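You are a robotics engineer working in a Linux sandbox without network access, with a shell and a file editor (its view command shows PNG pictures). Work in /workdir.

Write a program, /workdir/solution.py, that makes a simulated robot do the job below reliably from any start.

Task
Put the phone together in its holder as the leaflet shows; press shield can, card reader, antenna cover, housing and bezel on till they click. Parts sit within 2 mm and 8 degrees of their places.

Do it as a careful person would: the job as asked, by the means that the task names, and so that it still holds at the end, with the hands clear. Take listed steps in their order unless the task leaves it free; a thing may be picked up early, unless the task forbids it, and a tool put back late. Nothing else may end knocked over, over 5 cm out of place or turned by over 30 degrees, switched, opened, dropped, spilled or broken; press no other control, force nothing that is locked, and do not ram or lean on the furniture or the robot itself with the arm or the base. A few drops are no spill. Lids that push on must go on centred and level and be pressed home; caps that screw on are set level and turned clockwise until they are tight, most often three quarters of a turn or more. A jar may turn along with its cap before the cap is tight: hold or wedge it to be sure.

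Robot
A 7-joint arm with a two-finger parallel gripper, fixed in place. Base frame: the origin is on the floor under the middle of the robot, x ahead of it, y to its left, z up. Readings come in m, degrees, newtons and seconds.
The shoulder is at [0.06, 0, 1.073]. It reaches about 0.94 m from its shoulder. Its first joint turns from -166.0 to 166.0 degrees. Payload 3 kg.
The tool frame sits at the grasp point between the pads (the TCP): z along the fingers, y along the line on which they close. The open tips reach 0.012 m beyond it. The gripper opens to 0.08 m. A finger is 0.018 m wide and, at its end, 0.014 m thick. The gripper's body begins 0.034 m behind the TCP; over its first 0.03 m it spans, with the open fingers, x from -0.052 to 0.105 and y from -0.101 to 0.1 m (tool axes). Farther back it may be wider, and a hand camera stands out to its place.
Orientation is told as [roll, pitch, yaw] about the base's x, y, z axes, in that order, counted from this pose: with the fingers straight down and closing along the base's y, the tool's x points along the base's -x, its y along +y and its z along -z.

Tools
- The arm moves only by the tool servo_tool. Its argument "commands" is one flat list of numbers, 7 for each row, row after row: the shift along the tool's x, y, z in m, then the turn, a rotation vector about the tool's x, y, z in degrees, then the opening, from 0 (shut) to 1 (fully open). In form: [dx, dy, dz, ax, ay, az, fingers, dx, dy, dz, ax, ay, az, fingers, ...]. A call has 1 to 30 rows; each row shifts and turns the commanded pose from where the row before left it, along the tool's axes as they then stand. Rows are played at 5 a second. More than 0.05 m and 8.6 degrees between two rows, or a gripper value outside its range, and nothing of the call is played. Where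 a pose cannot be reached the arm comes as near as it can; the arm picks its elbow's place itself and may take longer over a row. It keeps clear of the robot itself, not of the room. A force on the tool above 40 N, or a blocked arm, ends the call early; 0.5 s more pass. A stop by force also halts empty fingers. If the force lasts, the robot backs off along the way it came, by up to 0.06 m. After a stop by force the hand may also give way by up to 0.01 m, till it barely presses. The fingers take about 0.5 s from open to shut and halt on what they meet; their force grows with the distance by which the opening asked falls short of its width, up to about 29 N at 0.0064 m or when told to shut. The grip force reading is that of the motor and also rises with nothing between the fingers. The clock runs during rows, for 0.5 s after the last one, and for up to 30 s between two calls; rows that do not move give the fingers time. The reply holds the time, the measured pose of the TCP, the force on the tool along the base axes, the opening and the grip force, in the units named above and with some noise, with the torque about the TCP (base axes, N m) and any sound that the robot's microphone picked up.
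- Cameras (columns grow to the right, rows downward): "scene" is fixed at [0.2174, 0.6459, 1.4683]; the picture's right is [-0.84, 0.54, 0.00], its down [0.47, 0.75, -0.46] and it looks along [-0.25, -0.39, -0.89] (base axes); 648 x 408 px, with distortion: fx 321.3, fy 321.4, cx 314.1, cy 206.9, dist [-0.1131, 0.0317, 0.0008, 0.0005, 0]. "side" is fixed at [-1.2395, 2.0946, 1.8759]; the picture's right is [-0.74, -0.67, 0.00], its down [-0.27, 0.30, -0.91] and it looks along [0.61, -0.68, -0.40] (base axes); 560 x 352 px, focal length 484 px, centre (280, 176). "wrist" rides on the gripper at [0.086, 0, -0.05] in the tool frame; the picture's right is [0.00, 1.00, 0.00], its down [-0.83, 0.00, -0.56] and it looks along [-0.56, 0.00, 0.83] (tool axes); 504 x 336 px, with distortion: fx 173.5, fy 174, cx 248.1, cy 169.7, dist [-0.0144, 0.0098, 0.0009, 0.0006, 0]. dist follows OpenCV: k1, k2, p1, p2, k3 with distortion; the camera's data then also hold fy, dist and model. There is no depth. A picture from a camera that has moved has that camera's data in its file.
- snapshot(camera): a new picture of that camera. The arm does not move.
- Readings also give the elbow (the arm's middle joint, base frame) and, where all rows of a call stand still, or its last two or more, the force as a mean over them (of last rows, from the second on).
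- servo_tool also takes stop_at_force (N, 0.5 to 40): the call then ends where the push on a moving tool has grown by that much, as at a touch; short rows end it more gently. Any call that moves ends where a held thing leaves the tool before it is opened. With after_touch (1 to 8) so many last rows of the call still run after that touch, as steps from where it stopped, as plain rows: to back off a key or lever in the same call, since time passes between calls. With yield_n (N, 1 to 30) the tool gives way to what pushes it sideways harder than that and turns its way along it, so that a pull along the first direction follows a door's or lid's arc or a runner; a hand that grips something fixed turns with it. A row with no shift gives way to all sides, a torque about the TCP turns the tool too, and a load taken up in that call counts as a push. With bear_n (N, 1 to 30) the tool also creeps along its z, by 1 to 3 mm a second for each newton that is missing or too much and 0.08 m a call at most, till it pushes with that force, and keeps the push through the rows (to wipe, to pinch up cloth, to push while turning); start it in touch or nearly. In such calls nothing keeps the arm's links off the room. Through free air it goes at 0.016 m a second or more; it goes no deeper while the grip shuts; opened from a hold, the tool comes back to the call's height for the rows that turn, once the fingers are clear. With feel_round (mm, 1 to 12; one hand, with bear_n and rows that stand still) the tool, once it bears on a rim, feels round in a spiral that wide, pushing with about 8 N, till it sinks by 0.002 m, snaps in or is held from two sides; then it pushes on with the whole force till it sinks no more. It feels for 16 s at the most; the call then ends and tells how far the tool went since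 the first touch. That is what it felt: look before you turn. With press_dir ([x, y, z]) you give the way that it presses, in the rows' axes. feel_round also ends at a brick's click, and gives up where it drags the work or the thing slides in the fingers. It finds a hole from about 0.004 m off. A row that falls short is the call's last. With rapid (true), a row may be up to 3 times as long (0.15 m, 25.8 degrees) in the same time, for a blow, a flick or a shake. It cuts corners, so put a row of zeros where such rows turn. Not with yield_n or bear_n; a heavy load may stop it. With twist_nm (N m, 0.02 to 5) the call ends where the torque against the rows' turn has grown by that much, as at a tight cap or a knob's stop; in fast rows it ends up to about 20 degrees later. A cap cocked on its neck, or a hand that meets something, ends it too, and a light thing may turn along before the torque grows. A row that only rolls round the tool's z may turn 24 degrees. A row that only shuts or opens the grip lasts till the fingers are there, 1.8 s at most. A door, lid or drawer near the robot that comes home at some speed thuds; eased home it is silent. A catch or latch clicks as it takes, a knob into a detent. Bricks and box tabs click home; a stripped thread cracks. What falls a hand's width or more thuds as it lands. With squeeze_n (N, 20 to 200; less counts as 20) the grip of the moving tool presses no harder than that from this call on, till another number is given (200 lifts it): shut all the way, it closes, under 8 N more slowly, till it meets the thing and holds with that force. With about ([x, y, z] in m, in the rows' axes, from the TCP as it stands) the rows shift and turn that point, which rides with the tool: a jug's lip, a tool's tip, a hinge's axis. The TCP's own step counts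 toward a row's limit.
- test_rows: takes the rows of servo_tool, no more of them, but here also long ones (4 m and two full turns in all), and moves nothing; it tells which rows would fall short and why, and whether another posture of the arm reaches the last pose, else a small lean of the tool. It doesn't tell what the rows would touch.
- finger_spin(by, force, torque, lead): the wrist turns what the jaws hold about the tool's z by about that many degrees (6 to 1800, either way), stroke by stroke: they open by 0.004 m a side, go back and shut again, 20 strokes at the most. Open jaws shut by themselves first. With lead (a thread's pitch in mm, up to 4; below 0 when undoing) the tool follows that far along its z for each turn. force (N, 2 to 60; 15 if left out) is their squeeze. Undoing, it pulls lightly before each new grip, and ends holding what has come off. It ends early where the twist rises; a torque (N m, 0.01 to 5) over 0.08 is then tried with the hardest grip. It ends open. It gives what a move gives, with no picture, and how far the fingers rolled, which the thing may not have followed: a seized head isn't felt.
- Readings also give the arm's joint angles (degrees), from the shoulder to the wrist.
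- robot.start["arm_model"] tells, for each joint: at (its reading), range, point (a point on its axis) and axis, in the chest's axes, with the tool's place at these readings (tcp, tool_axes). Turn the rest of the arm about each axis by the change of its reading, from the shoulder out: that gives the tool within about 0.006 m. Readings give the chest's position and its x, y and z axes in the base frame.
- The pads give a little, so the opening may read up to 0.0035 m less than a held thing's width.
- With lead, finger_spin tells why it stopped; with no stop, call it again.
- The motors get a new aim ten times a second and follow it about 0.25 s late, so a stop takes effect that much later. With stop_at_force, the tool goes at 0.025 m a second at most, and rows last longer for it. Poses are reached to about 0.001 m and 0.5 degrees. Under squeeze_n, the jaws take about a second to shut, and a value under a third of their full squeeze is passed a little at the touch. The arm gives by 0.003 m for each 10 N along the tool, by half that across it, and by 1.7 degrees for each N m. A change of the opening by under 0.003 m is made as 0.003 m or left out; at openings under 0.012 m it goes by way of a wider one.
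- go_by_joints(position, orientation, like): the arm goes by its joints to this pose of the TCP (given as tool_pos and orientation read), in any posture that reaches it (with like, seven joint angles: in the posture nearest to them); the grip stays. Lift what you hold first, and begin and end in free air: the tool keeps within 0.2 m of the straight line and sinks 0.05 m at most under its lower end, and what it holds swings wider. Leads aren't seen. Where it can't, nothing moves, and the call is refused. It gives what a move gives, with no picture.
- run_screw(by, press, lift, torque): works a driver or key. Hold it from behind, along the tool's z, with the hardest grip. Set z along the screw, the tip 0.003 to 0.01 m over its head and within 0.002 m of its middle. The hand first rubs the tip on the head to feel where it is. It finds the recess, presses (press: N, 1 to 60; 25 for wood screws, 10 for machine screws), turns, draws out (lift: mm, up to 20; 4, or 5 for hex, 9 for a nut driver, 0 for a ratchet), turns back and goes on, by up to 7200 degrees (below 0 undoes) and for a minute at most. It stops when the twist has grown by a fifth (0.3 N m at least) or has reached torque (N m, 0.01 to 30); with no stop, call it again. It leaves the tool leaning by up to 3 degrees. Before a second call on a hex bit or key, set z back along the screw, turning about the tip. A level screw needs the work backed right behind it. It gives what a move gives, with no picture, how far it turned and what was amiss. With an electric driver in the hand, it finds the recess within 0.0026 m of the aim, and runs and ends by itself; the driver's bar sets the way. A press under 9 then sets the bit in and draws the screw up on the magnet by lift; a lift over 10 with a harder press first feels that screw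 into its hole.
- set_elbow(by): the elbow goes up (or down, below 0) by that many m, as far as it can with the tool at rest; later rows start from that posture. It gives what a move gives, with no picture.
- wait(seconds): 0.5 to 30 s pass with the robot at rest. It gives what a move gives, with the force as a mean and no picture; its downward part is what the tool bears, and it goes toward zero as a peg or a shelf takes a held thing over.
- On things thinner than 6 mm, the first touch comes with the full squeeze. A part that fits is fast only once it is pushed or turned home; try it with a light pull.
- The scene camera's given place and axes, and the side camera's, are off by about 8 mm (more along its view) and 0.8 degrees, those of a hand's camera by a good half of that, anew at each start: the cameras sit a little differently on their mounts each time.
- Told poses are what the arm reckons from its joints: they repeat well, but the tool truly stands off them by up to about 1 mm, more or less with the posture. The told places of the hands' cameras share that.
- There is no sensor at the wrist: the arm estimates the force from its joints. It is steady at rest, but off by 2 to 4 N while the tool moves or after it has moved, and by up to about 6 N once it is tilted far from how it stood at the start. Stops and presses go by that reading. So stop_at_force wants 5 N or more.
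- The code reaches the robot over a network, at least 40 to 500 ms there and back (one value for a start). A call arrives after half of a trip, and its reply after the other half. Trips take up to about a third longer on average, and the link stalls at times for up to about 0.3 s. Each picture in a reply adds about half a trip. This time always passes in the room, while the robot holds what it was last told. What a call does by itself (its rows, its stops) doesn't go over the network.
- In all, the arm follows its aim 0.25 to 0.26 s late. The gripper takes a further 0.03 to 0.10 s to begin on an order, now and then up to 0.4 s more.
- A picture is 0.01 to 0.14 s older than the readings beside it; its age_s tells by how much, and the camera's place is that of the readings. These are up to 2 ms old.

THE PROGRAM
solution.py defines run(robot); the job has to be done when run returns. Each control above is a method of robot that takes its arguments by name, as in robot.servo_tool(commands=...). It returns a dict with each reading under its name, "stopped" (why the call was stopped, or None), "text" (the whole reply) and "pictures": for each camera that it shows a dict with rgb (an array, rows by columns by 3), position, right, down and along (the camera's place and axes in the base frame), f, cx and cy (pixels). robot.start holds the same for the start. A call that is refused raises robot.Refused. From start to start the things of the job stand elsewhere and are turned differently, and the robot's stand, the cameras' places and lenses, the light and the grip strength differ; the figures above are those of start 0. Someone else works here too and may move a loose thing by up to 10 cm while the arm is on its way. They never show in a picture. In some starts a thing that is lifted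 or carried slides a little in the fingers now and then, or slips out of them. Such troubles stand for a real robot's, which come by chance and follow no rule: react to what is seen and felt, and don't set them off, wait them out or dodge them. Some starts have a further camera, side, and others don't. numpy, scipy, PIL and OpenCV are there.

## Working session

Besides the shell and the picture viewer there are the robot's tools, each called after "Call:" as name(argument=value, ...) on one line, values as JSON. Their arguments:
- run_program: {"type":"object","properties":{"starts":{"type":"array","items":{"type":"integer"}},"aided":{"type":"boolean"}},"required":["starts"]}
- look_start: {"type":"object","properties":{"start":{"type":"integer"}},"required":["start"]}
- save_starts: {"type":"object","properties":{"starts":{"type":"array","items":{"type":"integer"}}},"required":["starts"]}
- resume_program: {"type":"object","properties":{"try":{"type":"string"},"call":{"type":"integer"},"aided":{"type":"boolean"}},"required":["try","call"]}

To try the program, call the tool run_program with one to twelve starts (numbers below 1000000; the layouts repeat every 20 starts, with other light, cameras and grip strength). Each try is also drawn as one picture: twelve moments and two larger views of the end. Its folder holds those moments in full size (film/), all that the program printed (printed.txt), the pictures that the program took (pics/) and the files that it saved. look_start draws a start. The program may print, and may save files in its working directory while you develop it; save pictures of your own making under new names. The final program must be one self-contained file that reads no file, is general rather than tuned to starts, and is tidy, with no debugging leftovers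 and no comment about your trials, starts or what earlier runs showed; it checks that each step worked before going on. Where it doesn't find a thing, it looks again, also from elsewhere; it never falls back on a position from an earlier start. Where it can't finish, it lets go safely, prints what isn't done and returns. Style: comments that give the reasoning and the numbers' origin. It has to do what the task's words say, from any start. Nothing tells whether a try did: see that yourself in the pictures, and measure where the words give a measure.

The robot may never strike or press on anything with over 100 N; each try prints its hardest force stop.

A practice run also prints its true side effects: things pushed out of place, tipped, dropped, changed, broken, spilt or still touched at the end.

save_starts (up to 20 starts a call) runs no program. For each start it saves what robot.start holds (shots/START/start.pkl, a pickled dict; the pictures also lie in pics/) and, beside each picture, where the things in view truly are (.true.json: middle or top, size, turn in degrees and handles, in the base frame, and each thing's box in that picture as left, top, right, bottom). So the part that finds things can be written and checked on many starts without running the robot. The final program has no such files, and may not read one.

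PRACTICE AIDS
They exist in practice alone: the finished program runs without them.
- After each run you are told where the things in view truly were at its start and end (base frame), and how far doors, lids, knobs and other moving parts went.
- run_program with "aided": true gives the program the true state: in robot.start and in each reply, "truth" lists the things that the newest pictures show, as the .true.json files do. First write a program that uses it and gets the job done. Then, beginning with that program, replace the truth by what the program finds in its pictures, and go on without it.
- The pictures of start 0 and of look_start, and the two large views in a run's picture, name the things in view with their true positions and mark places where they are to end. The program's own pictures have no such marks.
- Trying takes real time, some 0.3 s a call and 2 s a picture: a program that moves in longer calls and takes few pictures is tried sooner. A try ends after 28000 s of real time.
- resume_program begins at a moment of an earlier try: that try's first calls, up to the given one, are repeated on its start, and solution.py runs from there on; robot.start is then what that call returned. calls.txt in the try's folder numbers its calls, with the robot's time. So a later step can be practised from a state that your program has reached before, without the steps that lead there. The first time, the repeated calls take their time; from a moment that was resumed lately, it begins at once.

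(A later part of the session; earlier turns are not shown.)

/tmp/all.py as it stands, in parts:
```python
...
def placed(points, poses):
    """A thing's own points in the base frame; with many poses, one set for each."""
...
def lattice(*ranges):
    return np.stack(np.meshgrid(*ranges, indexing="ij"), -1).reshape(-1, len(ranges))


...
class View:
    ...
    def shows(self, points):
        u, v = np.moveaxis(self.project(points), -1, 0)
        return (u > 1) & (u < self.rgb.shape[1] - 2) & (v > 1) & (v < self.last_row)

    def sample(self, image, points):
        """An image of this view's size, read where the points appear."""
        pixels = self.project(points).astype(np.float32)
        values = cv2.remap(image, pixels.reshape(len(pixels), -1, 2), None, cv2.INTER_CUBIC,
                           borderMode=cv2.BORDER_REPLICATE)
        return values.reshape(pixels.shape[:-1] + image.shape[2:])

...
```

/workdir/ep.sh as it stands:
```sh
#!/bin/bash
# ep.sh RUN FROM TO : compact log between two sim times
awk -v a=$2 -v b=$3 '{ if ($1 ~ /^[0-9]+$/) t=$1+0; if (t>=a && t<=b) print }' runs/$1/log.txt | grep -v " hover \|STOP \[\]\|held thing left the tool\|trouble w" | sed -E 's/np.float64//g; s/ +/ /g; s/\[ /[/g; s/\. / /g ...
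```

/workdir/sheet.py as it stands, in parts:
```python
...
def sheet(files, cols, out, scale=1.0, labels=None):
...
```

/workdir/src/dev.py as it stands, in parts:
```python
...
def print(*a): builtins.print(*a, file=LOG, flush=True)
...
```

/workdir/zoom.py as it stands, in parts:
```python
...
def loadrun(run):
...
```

View /workdir/v/a.png

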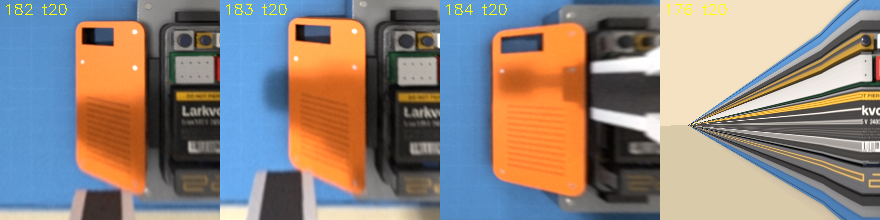

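```bash
cd /workdir; f() { echo "== $1"; ./ep.sh $@ | grep -v "srv \[\] low \[\]$\| grip w\| aside" ; }; f 024_start117 160 1000 | head -40;  f 024_start115 170 866 | head -30
```

```text
== 024_start117
160 p25 chaos SMALL CAMERA down
199 p39 srv [] low [('sc', 0.55)] ('sc', '[-244.8 82.1 27 ] 18 t0')
241 p40 pick SMALL CAMERA like 0.96 t0 s0 l0 g4 0 [-121.7 -227.2 27 ] 8 t0 floor 0.3
sc: the fingers are empty
284 p54 srv [] low [('sc', 0.75)] ('sc', '[-222.6 86.4 27 ] 20 t0')
334 p56 pick SMALL CAMERA like 1.01 t0 s0 l0 g4 0 [-182.8 151.3 27 ] 1 t0 floor 0.2
sc: the fingers are empty
375 p70 srv [] low [('sc', 0.52)] ('sc', '[-113.8 211.3 27 ] -22 t0')
422 p72 pick SMALL CAMERA like 0.98 t0 s0 l0 g4 0 [-161.4 -174.2 27 ] -3 t0 floor 0.0
sc: the fingers are empty
466 p86 srv [] low [('sc', 0.66)] ('sc', '[-240.2 94.9 27 ] 15 t0')
507 p87 pick SMALL CAMERA like 0.95 t0 s0 l0 g4 0 [-82.1 -244.6 27 ] 18 t0 floor 0.2
sc: the fingers are empty
550 p101 srv [] low [('sc', 0.75)] ('sc', '[-179 157.3 27 ] -0 t0')
591 p102 pick SMALL CAMERA like 1.04 t0 s0 l0 g4 0 [-163.1 -172.7 27 ] -3 t0 floor 0.1
sc: the fingers are empty
634 p116 srv [] low [('sc', 0.59)] ('sc', '[-167 170.1 27 ] -5 t0')
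673 p117 pick SMALL CAMERA like 0.95 t0 s0 l0 g4 0 [-160.7 -174.8 27 ] -2 t0 floor 0.1
sc: the fingers are empty
716 p131 srv [] low [('bezel', 0.78), ('sc', 0.62)] ('sc', '[-152.1 208.5 27 ] -17 t0')
751 p133 inspect sc over [11 6] like 1.15 at [215 -104 0] true [-1 52 27] t0
767 p133 feel -10.6 0.4
767 p133 try sc up [11 11] like 0.62 at [-0 53 28] true [-1 52 27] t0
802 p134 inspect sc up [11 11] like 1.49 at [-1 52 28] true [-1 52 27] t0
810 p134 feel -0.9 5.5
813 p135 seat [0.3 0.2] 0.0 like 1.39 m2.0 [-0.2 -0.5 0 ] 0 t0
820 p135 top 0.1
834 p136 pick MAIN CAMERA like 1.79 t0 s-2.5 l0 g4 1 [0.2 -0.1 0 ] 0 t0 floor 0.2
854 p136 put [0 0] high 0.3
859 p137 seat [0.3 0.6] 0.0 like 1.90 m2.6 [0.3 0.2 0 ] 0 t0
866 p137 top 0.4
880 p138 pick EARPIECE like 2.77 t180 s0 l0 g4 0 [-0.6 -0.3 0 ] 0 t0 floor 0.2
895 p138 put [0 0] high -0.0
900 p139 seat [-0.3 0.2] 0.0 like 2.15 m2.3 [-0.7 0.2 0 ] 0 t0
906 p139 top 0.0
927 p140 pick CHARGING PORT like 1.66 t180 s0 l0 g2 0 [-0.1 0.1 0 ] 1 t0 floor 0.1
944 p140 put [0 0] high -0.2
949 p141 seat [-0.6 0.1] 0.0 like 1.31 m1.8 [-0.3 0.1 0 ] 0 t0
956 p141 top -0.2
== 024_start115
170 p25 chaos SMALL CAMERA main
215 p39 srv [] low [('sc', 0.68)] ('sc', '[-174.2 96.6 -0.3] 13 t180')
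259 p41 inspect sc over [11 6] like 1.46 at [215 -104 0] true [67 40 -0] t180
278 p41 feel -11.1 -0.1
278 p41 try sc over [11 11] like 1.97 at [66 40 0] true [67 40 -0] t180
316 p43 inspect sc over [11 11] like 2.13 at [66 40 0] true [67 40 -0] t180
329 p43 feel -0.6 7.4
345 p43 pick SMALL CAMERA like 2.13 t90 s2.5 l36 g4 -10 [-0.4 0.5 -0.3] 0 t180 floor -0.6
372 p43 turned w 10.5
397 p45 inspect sc over [11 6] like 2.06 at [207 42 0] true [208 43 -0] t90
409 p45 feel -0.5 10.5
424 p45 pick SMALL CAMERA like 2.06 t90 s-0.05 l36 g4 -10 [1 -1.5 -0.3] 0 t90 floor -0.5
455 p45 turned w 10.5
477 p47 inspect sc over [11 11] like 1.98 at [199 48 0] true [199 49 -0] t180
490 p47 feel -0.5 7.5
504 p47 pick SMALL CAMERA like 1.98 t90 s2.5 l36 g4 -10 [-0.1 1 -0.3] 90 t180 floor -0.6
535 p47 turned w 10.5
557 p49 inspect sc over [11 11] like 1.58 at [205 58 0] true [205 59 -1] t132
569 p49 feel 3.4 11.4
580 p49 pick SMALL CAMERA like 1.58 t0 s0 l0 g4 None [4.8 0.7 -3.7] -3 t180 floor 0.0
608 p51 inspect sc over [11 11] like 1.95 at [209 58 0] true [209 58 -0] t180
618 p51 feel -0.7 7.3
633 p51 pick SMALL CAMERA like 1.95 t270 s2.5 l36 g4 -10 [-0.3 -0.3 -0.3] -1 t180 floor -0.6
663 p51 turned w 10.5
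685 p53 inspect sc over [11 6] like 1.97 at [209 58 0] true [210 59 -0] t90
696 p53 feel -0.5 10.5
710 p53 pick SMALL CAMERA like 1.97 t90 s-0.05 l36 g4 -10 [-0.5 1 -0.3] -1 t90 floor -0.7
737 p53 turned w 10.5
765 p54 pick SMALL CAMERA like 2.00 t0 s0 l0 g4 0 [0.7 0.9 -0.3] 1 t0 floor -0.5
```

```bash
cd /workdir; f() { echo "== $1"; ./ep.sh $@ | grep -v "srv \[\] low \[\]$\| aside\| top \| feel" | cut -c1-112 ; }; f 024_start114 677 1700 | head -34;  f 024_start115 1009 1400 | head -16; f 024_start115 1843 2600 | head -22;
```

```text
== 024_start114
677 p63 chaos ANTENNA COVER main
716 p77 srv [] low [('cover', 0.77), ('shield can', 0.76)] ('cover', '[-167.5 21.8 17.7] 47 t38')
748 p79 inspect cover over/30 [48 18] like 0.90 at [194 -104 -7] true [24 -71 18] t38
748 p79 try cover up [48 18] like 0.54 at [18 -38 28] true [24 -71 18] t38
793 p81 inspect cover up/50 [34 18] like 0.56 at [18 -45 18] true [24 -71 18] t38
793 p81 try cover over [48 18] like 0.31 at [-39 -64 18] true [24 -71 18] t38
831 p83 inspect cover over [48 4] like 0.54 at [-47 -59 18] true [24 -71 18] t38
875 p83 try cover up [48 18] like 0.77 at [189 -105 0] true [24 -71 18] t37
885 p85 inspect cover over/30 [48 18] like 0.90 at [194 -104 -7] true [24 -71 18] t37
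908 p85 pick ANTENNA COVER like 0.90 t270 s0 l0 g4 None [-169.7 32.5 24.7] -136 t37 floor 7.0
914 p85 grip w 0.2 lead 0.6 
cover: the fingers are empty
950 p99 srv [] low [('shield can', 0.68), ('cover', 0.61)] ('cover', '[-165.3 35.6 17.7] 44 t37')
983 p101 inspect cover over/30 [48 18] like 0.85 at [194 -104 -7] true [24 -71 18] t37
983 p101 try cover up [48 18] like 0.99 at [-181 -64 14] true [24 -71 18] t37
1026 p103 inspect cover up [48 18] like 0.73 at [-189 -60 14] true [24 -71 18] t37
1052 p103 try cover over [48 4] like 0.38 at [46 -11 0] true [24 -71 18] t37
1070 p105 inspect cover over [48 4] like 0.50 at [55 2 0] true [24 -71 18] t37
1070 p105 try cover over [48 4] like 0.33 at [-32 -8 24] true [24 -71 18] t37
1109 p107 inspect cover over [48 4] like 0.49 at [-42 -8 24] true [24 -71 18] t37
1109 p107 try cover up [48 18] like 0.74 at [-105 79 7] true [24 -71 18] t37
1153 p109 inspect cover up [48 18] like 0.73 at [-100 82 7] true [24 -71 18] t37
1181 p109 try cover over [48 18] like 0.19 at [41 9 24] true [24 -71 18] t36
1194 p111 inspect cover over/50 [48 15] like 0.37 at [55 4 18] true [24 -71 18] t36
1194 p111 try cover over [48 18] like 0.19 at [41 -11 24] true [24 -71 18] t36
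1233 p113 inspect cover over [48 4] like 0.47 at [55 -23 0] true [24 -71 18] t36
1233 p113 try cover over [48 4] like 0.12 at [-16 -51 32] true [24 -71 18] t36
1276 p115 inspect cover over [48 18] like 0.19 at [-9 -66 28] true [24 -71 18] t36
1276 p115 try cover up [48 18] like 0.49 at [71 152 -7] true [24 -71 18] t36
1316 p117 inspect cover up [48 18] like 0.00 at [60 134 -7] true [24 -71 18] t36
1316 p117 try cover up [48 18] like 0.61 at [189 -107 0] true [24 -71 18] t36
1335 p119 inspect cover over/30 [48 18] like 0.89 at [194 -104 -7] true [24 -71 18] t36
1335 p119 try cover up [48 18] like 0.39 at [21 151 -7] true [24 -71 18] t36
== 024_start115
1009 p75 chaos CHARGING PORT main
1055 p89 srv ['port'] low []
1055 p89 try port up [12 18] like 0.84 at [32 -28 28] true [31 -27 24] t30
1088 p90 inspect port up [12 18] like 1.44 at [31 -28 28] true [31 -27 24] t30
1107 p90 pick CHARGING PORT like 1.44 t270 s0 l0 g4 None [0.3 1.2 -5.1] -1 t27 floor 0.8
1113 p90 grip w 0.0 lead -0.1 
port: the fingers are empty
1157 p104 srv ['port'] low []
1157 p104 try port up [12 18] like 1.47 at [37 -29 24] true [36 -28 24] t2
1192 p105 inspect port up [12 18] like 1.58 at [36 -29 24] true [36 -28 24] t2
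1221 p105 pick CHARGING PORT like 1.58 t15 s0 l-12 g4 None [-0.1 0.7 -0.4] 0 t2 floor 0.9
1227 p105 grip w 17.0 lead 1.3 
1250 p106 seat [0.8 0.2] -1.9 like 1.55 m2.2 [0.7 -0.1 -0.3] -2 t0
1252 p107 seat [1.7 0.1] -1.1 like 2.86 m3.4 [2.6 0.6 -0.3] -1 t12
1253 p108 seat [0.4 0 ] 0.0 like 2.96 m3.1 [0.2 0.6 -0.3] -0 t0
== 024_start115
1843 p148 chaos CARD READER main
1890 p162 srv ['reader'] low []
1890 p162 try reader up [16 17] like 0.46 at [16 53 28] true [34 46 18] t43
1936 p164 inspect reader over [17 4] like 0.97 at [27 48 28] true [34 46 18] t43
1980 p164 try reader over [17 4] like 0.89 at [-96 86 7] true [34 46 18] t42
1989 p166 inspect reader over [17 4] like 1.17 at [-111 82 7] true [34 46 18] t42
2014 p166 try reader up [16 17] like 0.31 at [-17 29 35] true [34 46 18] t41
2024 p168 inspect reader up [16 17] like 0.51 at [-17 29 35] true [34 46 18] t41
2064 p168 try reader over [16 17] like 0.31 at [-0 52 28] true [34 46 18] t41
2091 p170 inspect reader up [16 17] like 0.56 at [13 53 32] true [35 47 18] t41
2130 p170 try reader over [16 17] like 0.60 at [-165 -59 14] true [35 47 18] t41
2140 p172 inspect reader over [17 4] like 0.84 at [-159 -53 14] true [35 47 18] t41
2164 p172 try reader over [16 17] like 0.57 at [-194 -60 14] true [35 47 18] t41
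2173 p174 inspect reader over [17 4] like 0.92 at [-201 -62 14] true [35 47 18] t41
2196 p174 try reader over [17 4] like 0.47 at [-158 -123 -7] true [35 47 18] t41
2204 p176 inspect reader over [17 4] like 0.51 at [-155 -122 -7] true [35 47 18] t41
 STOP ['out of reach, approached as far as the arm can: row 6 (row 6: joint 3, 7 at its end (1 is at the shoulde
reader: the arm fell short
2266 p190 srv ['reader'] low []
2266 p190 try reader up [16 17] like 0.85 at [34 46 18] true [35 47 18] t41
2299 p191 inspect reader up [16 17] like 1.18 at [35 45 18] true [35 47 18] t41
```

```bash
cd /workdir; grep " survey" runs/024_start114/log.txt | awk '{print $3}' | xargs; grep " survey" runs/024_start115/log.txt | awk '{print $3}' | xargs; cat > t16.py <<'E'
import sys
from zoom import *
S,V,fr,leaf=loadrun(sys.argv[1]); a,b=int(sys.argv[2])-14,int(sys.argv[3])-14; ims=[];lab=[]
for k in eval(sys.argv[4]):
    u,v=V[a+k],V[b+k]; gx=np.arange(-110,110,.7); gy=np.arange(-120,120,.7); pts=placed(lattice(gx,gy,[20]).reshape(len(gx),len(gy),3),fr)
    A,B=(w.sample(cv2.GaussianBlur(w.rgb,(0,0),1),pts)*w.shows(pts)[...,None] for w in (u,v))
    d=np.abs(np.log((A.clip(0)+12)/(B.clip(0)+12))).max(-1)
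    for im in (B*1.3,np.repeat(d[...,None],3,-1)*500): ims.append(np.clip(im,0,255).astype(np.uint8).transpose(1,0,2)[::-1,:,::-1]); lab.append(k)
    print(k,np.round(u.position-v.position,1),end=' ')
sheet(ims[::2]+ims[1::2],len(ims)//2,'v/a.png',1,lab[::2]*2)
E
python t16.py 024_start114 24 99 "(1,2,5,8,9)"
```

```text
p24 p49 p77 p99 p139 p156 p185 p211
p24 p39 p72 p89 p104 p138 p162 p190 p215
1 [0.5 0.7 0.2] 2 [0.1 0.5 0.5] 5 [-0.  -0.1 -1. ] 8 [ -1.4   0.4 -13.9] 9 [  0.4  -0.5 -14.8] 
```

View /workdir/v/a.png

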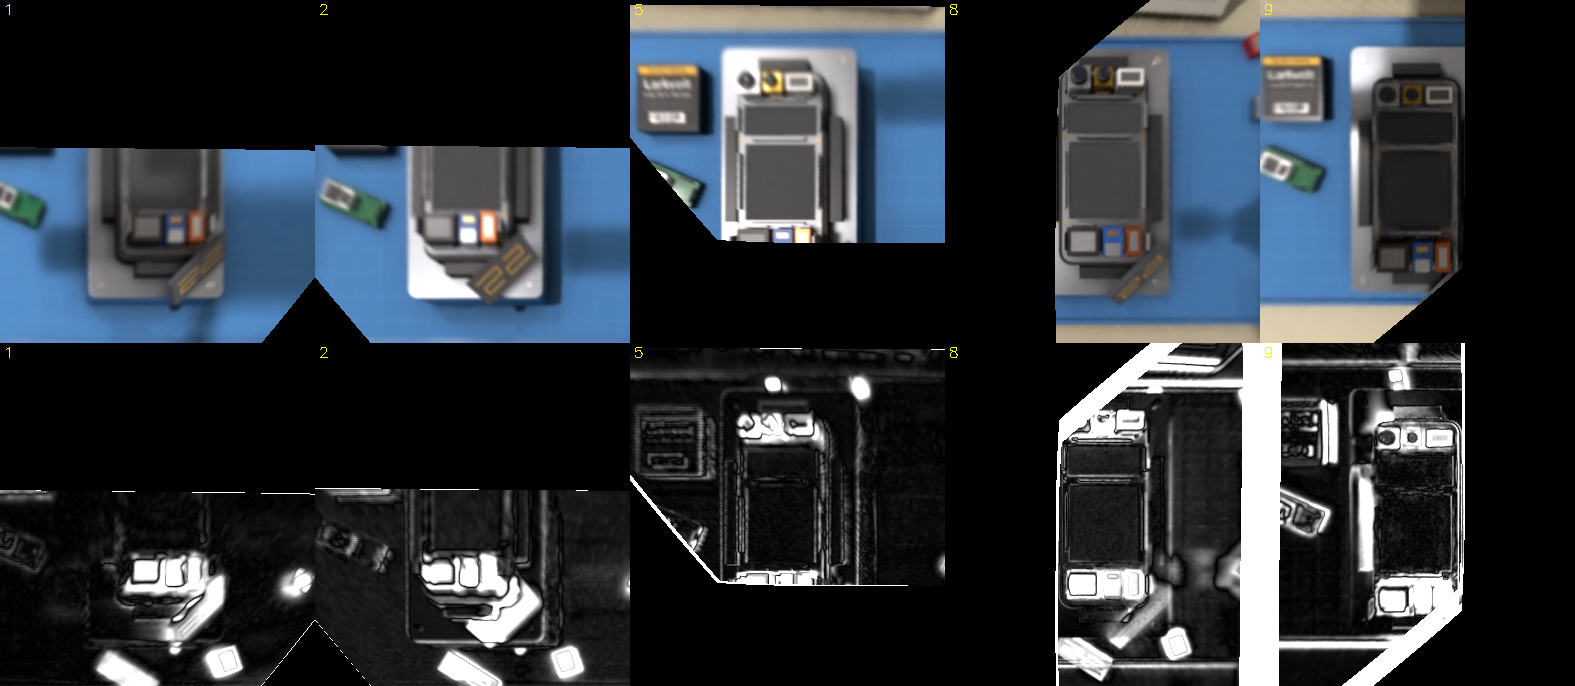

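```bash
cd /workdir; cat build.sh; wc -l src/*; cat src/a_head.py
```

```text
#!/bin/bash
cd /workdir
cat src/a_head.py src/b_vision.py src/b_survey.py src/c_arm.py src/d_plan.py src/e_job.py > /tmp/all.py
if [ "$1" = final ]; then grep -v '^ *dbg(' /tmp/all.py > solution.py; else cat /tmp/all.py src/dev.py $1 > solution.py; fi
python -c "import ast;ast.parse(open('/workdir/solution.py').read())"; wc -l solution.py
  185 src/a_head.py
  151 src/b_survey.py
  210 src/b_vision.py
  116 src/c_arm.py
  214 src/core.py
  249 src/d_plan.py
   79 src/dev.py
   11 src/e1.py
   25 src/e2.py
  449 src/e_job.py
 1689 total
"""Assemble the phone in its holder, step by step as the leaflet shows.

The hand camera is calibrated on the phone frame's gold dots, the loose parts are
found by their outlines and markings, and each is gripped, lowered by touch into
its place, checked and, where the task says so, pressed till it clicks.

Units are mm, degrees and newtons. A pose is (x, y, z of the underside, yaw).
"""
import itertools
from collections import Counter
from contextlib import suppress
from dataclasses import dataclass, replace
from functools import cached_property

import cv2
import numpy as np
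from scipy.optimize import least_squares
from scipy.spatial.transform import Rotation

UP = np.array([0.0, 0.0, 1.0])
DOWN = np.diag([-1.0, 1.0, -1.0])  # the tool's axes at roll = pitch = yaw = 0

# ---------------------------------------------------------------- the things
# Sizes were measured in rectified pictures of the hand camera, heights by touch.
# They are given in the phone frame's axes: origin in its middle, y to the cameras.
MAT, MAT_THICKNESS = (460, 240), 7
PLATE, PLATE_TOP = (96, 176), 18  # the holder's base plate, centred on the mat
STOPS, STOPS_TOP = ((77, 72), (32, 146)), 25  # the blocks round the frame, as two crossed boxes
DECK = 27.0  # the floor of the frame's pockets, above the mat
RIBS = 2.6  # the pockets' walls, above the deck
GUIDES = (((25.8, -48.5, DECK), (-25.8, -48.5, DECK)), (3.5, 12), 8.4)  # the antenna cover's: places, size, height
PHONE = (60, 130)
GOLD_DOTS = np.array([[x, y, DECK] for x in (-25.6, 25.6) for y in (19, -37)])

# Typical colours in the hand camera; only their differences within a part count.
SILVER, WHITE, GREY, BLACK = (125, 124, 120), (185, 182, 176), (85, 85, 85), (42, 42, 44)
GOLD, ORANGE, RED = (140, 115, 55), (160, 84, 42), (138, 49, 46)
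GREEN, BLUE, NAVY = (40, 93, 63), (44, 75, 125), (31, 32, 42)


@dataclass(frozen=True)
class Patch:
    """A level rectangle with rounded corners, or a disc, seen on top of a thing."""
    x: float
    y: float
    width: float
    length: float
    z: float
    colour: tuple = GREY
    radius: float = 0.6


def disc(x, diameter, z, colour, y=0):
    return Patch(x, y, diameter, diameter, z, colour, diameter / 2)


@dataclass(frozen=True)
class Part:
    name: str
    patches: tuple  # the outline first, then the markings from below upward
    period: int  # it looks the same after a turn by this much
    seat: tuple  # its middle in the frame and its underside above the deck; None while overturned
    axis: int  # the fingers close along its x (0) or y (1): there they have room at the seat
    tip: float  # fingertips above its underside: just clear of the ribs round its seat
    shifts: tuple = (0,)  # where the fingers may sit along its other axis, best first
    clicks: bool = False
    tilt: float = 0  # about its axis, while it leans on some edge

    @cached_property
    def tilted(self):
        """The tilt as a matrix, and the part's extent along its own axes."""
        return (Rotation.from_euler("xy"[self.axis], self.tilt, degrees=True).as_matrix(),
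                np.array([self.patches[0].width, self.patches[0].length, max(patch.z for patch in self.patches)]))

    @cached_property
    def size(self):
        return np.abs(self.tilted[0][:2]) @ self.tilted[1]

    @cached_property
    def height(self):
        return np.abs(self.tilted[0][2]) @ self.tilted[1]

    @property
    def radius(self):
        return np.hypot(*self.size) / 2

    def as_it_lies(self, points):
        """Points of the level part, tilted about its middle and set down again."""
        turn, extent = self.tilted
        return (points - UP * extent[2] / 2) @ turn.T + UP * self.height / 2

    @property
    def looks(self):
        """The ways it can lie: upright, upside down, on its long side, or leaning.

        Only its top is marked. To turn it over, the fingers close along x and hold it 3 mm from
        one end of y, which should be about 18 long: enough to hang below the fingertips, and no more.
        """
        body, (short, long) = self.patches[0], sorted(self.size)
        flat = (short, long) if long < 20 else (long, short)
        back, side = (Part(self.name, (Patch(0, 0, *face, body.colour),), 180, None, 0, 0, (face[1] / 2 - 3,))
                      for face in ((*flat, self.height), (long, body.z, short)))
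        # A level look still matches at a tilt of 20 degrees, and past 60 a part topples.
        return (self, back, side, *(replace(look, period=360, axis=way % 2, tilt=tilt * (1 if way < 2 else -1))
                                    for look in (self, back) for way in range(look.period // 90) for tilt in (30, 50)))


PARTS = (
    Part("small camera", (Patch(0, 0, 11, 11, 5.9, GOLD), disc(0, 8, 8, BLACK)),
         90, (-1.2, 52.5, 0), 1, 2.6, (0, 2.5, -2.5)),
    Part("main camera", (Patch(0, 0, 14, 14, 5.8, SILVER), disc(0, 10.4, 8, BLACK)),
         90, (-16.5, 52.5, 0), 1, 2.6, (0, -2.5)),
    Part("earpiece", (Patch(0, 0, 16, 10, 6, WHITE), Patch(0, 0, 11.6, 5.6, 6, GREY)),
         180, (15.6, 52.5, 0), 1, 2.6, (0, 3)),
    Part("charging port", (Patch(0, 0, 12, 18, 5, BLUE), Patch(0, -5, 9, 8, 5, SILVER),
                           Patch(0, 5.2, 7.2, 3.2, 5, GOLD)),
         360, (4.6, -48.5, 0), 1, 2.3, (0, 3, -3)),
    Part("loudspeaker", (Patch(0, 0, 20, 18, 5.5, BLACK), Patch(0, 0, 15.3, 12.3, 5.5, SILVER)),
         180, (-14, -48.5, 0), 1, 2.5, (0, -3)),
    Part("haptic motor", (Patch(0, 0, 9, 18, 5.5, ORANGE), Patch(0, 0, 5.2, 12, 5.5, SILVER)),
         180, (17.7, -48.5, 0), 1, 2.5, (3.5,)),
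    Part("antenna cover", (Patch(0, 0, 48, 18, 4, GREY),
                           *(Patch(half * x, half * y, width, length, 4, GOLD, 0) for half in (1, -1)
                             for x, y, width, length in ((10.8, -4.2, 18.4, 1.3), (10.9, 4.2, 14, 1.3),
                                                         (2.3, -2.1, 1.3, 3), (17.4, 2.1, 1.3, 3)))),
         180, (0, -48.5, 5.5), 1, 0.8, (0, 5, -5), True),
    Part("main board", (Patch(0, 0, 50, 22, 3.6, GREEN), Patch(-10, 0, 23.4, 15.6, 6.2, SILVER, 1.5),
                        Patch(-13, 0, 11.8, 11.8, 6.2, BLACK), Patch(-2.6, 0, 5.8, 8.8, 6.2, BLACK)),
         360, (0, 31.5, 0), 0, 1.3, (0, -3)),
    Part("shield can", (Patch(0, 0, 27, 19, 4.4, SILVER),
                        *(disc(x, 1.4, 4.4, GREY, y) for x in (-9, -3, 3, 9) for y in (-5, 5))),
         180, (-10, 31.5, 3.8), 0, 1.1, (0, -3), True),
    Part("card reader", (Patch(0, 0, 16, 17, 4.2, RED), Patch(0, 0, 11.4, 12.4, 4.2, SILVER)),
         180, (14.5, 31.5, 3.8), 1, 1.1, (0, 2.5), True),
    Part("pouch battery", (Patch(0, 0, 48, 52, 7.5, BLACK), Patch(0, 21.2, 44.2, 6, 7.5, GOLD),
                           Patch(0, -15.5, 27, 7.8, 7.5, WHITE)),
         360, (0, -9, 0), 0, 2.8, (0, 6, -6)),
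    Part("back housing", (Patch(0, 0, 60, 130, 14, ORANGE, 10), Patch(-8.5, 52.5, 29.5, 14.3, 14, NAVY)),
         360, (0, 0, -2.3), 0, 3.0, (0, 10, -10), True),
    Part("camera bezel", (Patch(0, 0, 35, 20, 5.6, BLACK, 4),
                          disc(-7.3, 13, 5.6, SILVER), disc(-7.3, 10.8, 5.6, NAVY),
                          disc(7.7, 9.6, 5.6, SILVER), disc(7.7, 7.6, 5.6, NAVY)),
         360, (-8.5, 52.5, 10.3), 1, 1.4, (0, 5, -5), True),
)

# The mat, the plate and the frame's two big pockets (painted 1 mm inside their ribs).
HOLDER = (Patch(0, 0, *MAT, 0, radius=15), Patch(0, 0, *PLATE, PLATE_TOP, radius=6),
          Patch(0, 31.5, 48, 20, DECK), Patch(0, -9, 46, 50, DECK))

# The leaflet is 420 wide and leans back; its orange drawings of the phone are given as
# (x, distance up the sheet, half width, half length, slant) from the middle of its foot.
LEAFLET_HALF_WIDTH, LEAFLET_LEAN = 210, 29
LEAFLET_DRAWINGS = ((-27, 49, 17, 31, -25), (125, 44, 15, 29, 0), (151, 133, 13, 25, -22),
                    (-150, 25, 30, 12, 0))


# ---------------------------------------------------------------- geometry
def spin(degrees):
    """The turn about the vertical."""
    c, s = np.cos(np.radians(degrees)), np.sin(np.radians(degrees))
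    return np.array([[c, -s, 0], [s, c, 0], [0, 0, 1.0]])


def wrap(degrees, period=360):
    return (degrees + period / 2) % period - period / 2


def placed(points, poses):
    """A thing's own points in the base frame; with many poses, one set for each."""
    points, poses = np.asarray(points, float), np.asarray(poses, float)
    poses = poses.reshape(poses.shape[:-1] + (1,) * (points.ndim - 1) + (4,))
    c, s = np.cos(np.radians(poses[..., 3])), np.sin(np.radians(poses[..., 3]))
    x, y, z = np.moveaxis(points, -1, 0)
    return np.stack([c * x - s * y, s * x + c * y, z + 0 * c], -1) + poses[..., :3]


def local(points, pose):
    """Points of the base frame in a thing's own axes."""
    return (points - pose[:3]) @ spin(pose[3])


def lattice(*ranges):
    return np.stack(np.meshgrid(*ranges, indexing="ij"), -1).reshape(-1, len(ranges))
```

```bash
cd /workdir; cat src/b_vision.py
```

```text
# ---------------------------------------------------------------- pictures
class View:
    """A picture together with the place and axes of its camera."""

    def __init__(self, picture):
        self.picture = picture
        self.rgb = picture["rgb"].astype(np.float32)
        smooth = cv2.GaussianBlur(self.rgb, (0, 0), 0.6)
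        self.du, self.dv = cv2.Scharr(smooth, -1, 1, 0) / 32, cv2.Scharr(smooth, -1, 0, 1) / 32
        self.position = np.array(picture["position"]) * 1000
        self.axes = np.array([picture["right"], picture["down"], picture["along"]], float)
        self.last_row = len(self.rgb) - 2

    def project(self, points):
        """Pixels (column, row), by OpenCV's lens model."""
        lens = self.picture
        x, y, depth = np.moveaxis((points - self.position) @ self.axes.T, -1, 0)
        # Far outside the picture the model folds back, so such rays are held at its rim.
        x, y = (np.clip(a / np.maximum(depth, 1e-3), -1.7, 1.7) for a in (x, y))
        k1, k2, p1, p2, k3 = lens.get("dist", np.zeros(5))
        r2 = x * x + y * y
        gain = 1 + r2 * (k1 + r2 * (k2 + r2 * k3))
        u = x * gain + 2 * p1 * x * y + p2 * (r2 + 2 * x * x)
        v = y * gain + 2 * p2 * x * y + p1 * (r2 + 2 * y * y)
        return np.stack([u * lens["f"] + lens["cx"], v * lens.get("fy", lens["f"]) + lens["cy"]], -1)

    def shows(self, points):
        u, v = np.moveaxis(self.project(points), -1, 0)
        return (u > 1) & (u < self.rgb.shape[1] - 2) & (v > 1) & (v < self.last_row)

    def sample(self, image, points):
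        """An image of this view's size, read where the points appear."""
        pixels = self.project(points).astype(np.float32)
        values = cv2.remap(image, pixels.reshape(len(pixels), -1, 2), None, cv2.INTER_CUBIC,
                           borderMode=cv2.BORDER_REPLICATE)
        return values.reshape(pixels.shape[:-1] + image.shape[2:])

    def sharpness(self, points):
        """Pixels per mm of a level surface at these points (root of the area's scale)."""
        rays = points - self.position
        depth = np.maximum(rays @ self.axes[2], 1)
        return self.picture["f"] * np.sqrt(np.abs(rays[..., 2]) / depth ** 3)


class HandView(View):
    """A picture of the hand camera, placed from the tool's readings.

    The camera's own told place is offset against the told TCP, and it is the TCP
    that has to get there. The mount is 3 shifts and 3 turns off the nominal one.
    """
    PLACE = np.array([86.0, 0, -50])
    AXES = np.array([[0, 1, 0], [-0.829, 0, -0.5592], [-0.5592, 0, 0.829]])
    FINGER_EDGE = np.array([11.0, 0, 14])  # tool axes: 2 mm outside the tips' near edge

    def __init__(self, picture, tcp, tool_axes, mount):
        super().__init__(picture)
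        self.tcp, self.tool_axes = tcp, tool_axes
        self.remount(mount)

    def remount(self, mount):
        self.position = self.tcp + self.tool_axes @ (self.PLACE + mount[:3])
        self.axes = Rotation.from_rotvec(mount[3:6], degrees=True).as_matrix() @ self.AXES @ self.tool_axes.T
        self.last_row = self.project(self.tcp + self.tool_axes @ self.FINGER_EDGE)[1]
        return self

    def gold_dot(self, point, reach):
        """The pixel of the gold dot (2.5 across) within reach of this point, or None."""
        u, v = self.project(point).astype(int)
        scale = self.sharpness(point)
        half = int(reach * scale) + 2
        if min(u, v) < half or u + half >= self.rgb.shape[1] or v > self.last_row - 3:
            return None
        red, green, blue = np.moveaxis(self.rgb[v - half:v + half + 1, u - half:u + half + 1], -1, 0)
        yellow = (red + green) / 2 - blue
        yellow -= np.median(yellow)
        smooth = cv2.GaussianBlur(yellow, (0, 0), 1)
        if smooth.max() < 8:  # twice what grain gives on the grey frame
            return None
        rows, columns = np.indices(yellow.shape)
        row, column = np.unravel_index(smooth.argmax(), smooth.shape)
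        weight = np.clip(yellow - smooth.max() / 4, 0, None)
        weight *= np.hypot(rows - row, columns - column) < 2 * scale + 2
        return np.array([u + (weight * columns).sum() / weight.sum(), v + (weight * rows).sum() / weight.sum()]) - half


def outline(patches, piece=3.0):
    """The patches' edges as short pieces of four points each, and their directions."""
    along = (np.arange(4) + 0.5) / 4
    points, directions = [], []
    for patch in patches:
        if patch.radius * 2 == patch.width:
            count = 8 if patch.width > piece else 3
            angle = 2 * np.pi / count * (np.arange(count)[:, None] + along)
            way = np.stack([np.cos(angle), np.sin(angle), 0 * angle], -1)
            points.append(way * patch.radius + (patch.x, patch.y, patch.z))
            directions.append(np.cross(UP, way))
            continue
        for side in range(4):
            span, across = (patch.width, patch.length)[::-1 if side % 2 else 1]
            span -= 2 * patch.radius
            if span < 2:
                continue
            count = max(1, round(span / piece))
            run = ((np.arange(count)[:, None, None] + along[:, None]) / count - 0.5) * span
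            way, inward = spin(90 * side).T[:2]
            points.append(run * way - inward * across / 2 + (patch.x, patch.y, patch.z))
            directions.append(np.broadcast_to(way, points[-1].shape))
    return np.concatenate(points), np.concatenate(directions)


def edge_score(view, edges, poses):
    """How well the picture's edges follow these, for each of some nearby poses.

    The colour step across each piece counts with either sign, as glare can turn it
    round, and by its logarithm, so that one hard shadow cannot outvote faint edges.
    """
    points, directions = edges
    middle = poses.mean(0)
    way = view.project(placed(points + directions / 10, middle)) - view.project(placed(points, middle))
    way /= np.linalg.norm(way, axis=-1, keepdims=True) + 1e-9
    spots = placed(points, poses)
    step = view.sample(view.du, spots) * way[..., 1:] - view.sample(view.dv, spots) * way[..., :1]
    return np.log1p(np.linalg.norm(step.mean(-2), axis=-1) / 4).mean(-1)


def climb(score, pose, reach, step, rounds=4):
    """The best pose within reach: tried all over in steps, then in ever finer ones."""
    pose, reach, step = (np.array(a, float) for a in (pose, reach, step))
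    for _ in range(rounds):
        tries = pose + lattice(*(np.arange(-n, n + 1) * s for n, s in zip(np.round(reach / step), step)))
        scores = np.concatenate([score(some) for some in np.array_split(tries, len(tries) // 400 + 1)])
        pose, reach, step = tries[scores.argmax()], step * (reach > 0), step / 2
    return pose, scores.max()


def fit_edges(views, edges, pose, reach, turn):
    """The pose near this one at which the edges fit best, and their score."""
    pixel = 1 / max(view.sharpness(pose[:3]) for view in views)  # an edge's peak is about this wide
    radius = np.abs(edges[0][..., :2]).max()
    return climb(lambda poses: np.mean([edge_score(view, edges, poses) for view in views], 0), pose,
                 (reach, reach, 0, turn), (pixel, pixel, 1, min(3, np.degrees(pixel / radius))))


def find_mat(views):
    """The mat's rough pose, from where the pictures show its blue; None if they don't."""
    cell = 12.0
    xs = np.arange(-1100, 1101, cell)
    ring = lattice(*[np.arange(-25, 26) * cell] * 2, [0])
    masks = []
    for view in views:
        red, green, blue = np.moveaxis(view.rgb, -1, 0)
        # The mat has (B - R) / (B + R) near 0.45; the room's dark blue is much dimmer.
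        masks.append(np.float32((blue - red > 0.22 * (blue + red)) & (green > red) & (blue > 50)))
    best, pose = 0, None
    for z in np.arange(600, 961, 15.0):  # from a low table to a high bench
        points = lattice(xs, xs, [z]).reshape(len(xs), len(xs), 3)
        votes = sum((view.sample(mask, points) - 0.3) * view.shows(points) for view, mask in zip(views, masks))
        for yaw in range(0, 180, 6):
            own = np.abs(ring @ spin(yaw))[:, :2] * 2
            on_mat, near, on_plate = ((own < size).all(1) for size in (MAT, np.add(MAT, 80), PLATE))
            kernel = 2.0 * on_mat - near - 2.0 * on_plate
            fit = cv2.filter2D(votes.astype(np.float32), -1, kernel.reshape(51, 51) / on_mat.sum())
            if fit.max() > best:
                best, pose = fit.max(), np.r_[points.reshape(-1, 3)[fit.argmax()], yaw]
    return pose, best


def find_leaflet(views, mat):
    """The pose of the leaflet's foot beyond the mat, and how well its drawings show."""
    rim = np.array([[x, y, 0] for x in (-1, 0, 1) for y in (-1, -0.5, 0, 0.5, 1) if max(abs(x), abs(y)) == 1])
    inside, outside = (np.concatenate([(rim * (w + grow, h + grow, 0)) @ spin(slant).T + (x, y, 0)
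                                       for x, y, w, h, slant in LEAFLET_DRAWINGS]) for grow in (-5, 6))
    tilt = Rotation.from_euler("x", 90 - LEAFLET_LEAN, degrees=True)
    inside, outside = tilt.apply(inside), tilt.apply(outside)
    masks = [np.float32(view.rgb[..., 0] > 1.6 * view.rgb[..., 2] + 10) for view in views]

    def in_base(poses):
        return np.c_[placed(poses[:, :3], mat), poses[:, 3] + mat[3]]

    def score(poses):
        return np.mean([view.sample(mask, placed(inside, in_base(poses)))
                        - view.sample(mask, placed(outside, in_base(poses)))
                        for view, mask in zip(views, masks)], (0, 2))

    pose, fit = climb(score, (0, 220, -MAT_THICKNESS, 0), (250, 110, 0, 25), (8, 8, 1, 3), 3)
    return in_base(pose[None])[0], fit


def calibrate(views, mount, frame):
    """Mount and frame pose that explain the gold dots in all views; and the fit's quality.

    Views from several headings tell the two apart. The frame's height is taken as given.
    """
    def dots(x):
        return placed(GOLD_DOTS, (x[6], x[7], frame[2], x[8]))

    def misses(x):
        return np.concatenate([view.remount(x).project(dots(x)[i]) - pixel for view, i, pixel in seen])

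    x = np.r_[mount, frame[[0, 1, 3]]]
    for reach in (12, 4):
        seen = [(view, i, view.remount(x).gold_dot(dot, reach)) for view in views for i, dot in enumerate(dots(x))]
        seen = [sighting for sighting in seen if sighting[2] is not None]
        if len(seen) < 12:
            return mount, frame, 0
        x = least_squares(misses, x, loss="soft_l1", f_scale=0.3).x
    good = (np.hypot(*misses(x).reshape(-1, 2).T) < 1).sum()
    return x[:6], np.array([x[6], x[7], frame[2], x[8]]), good
```

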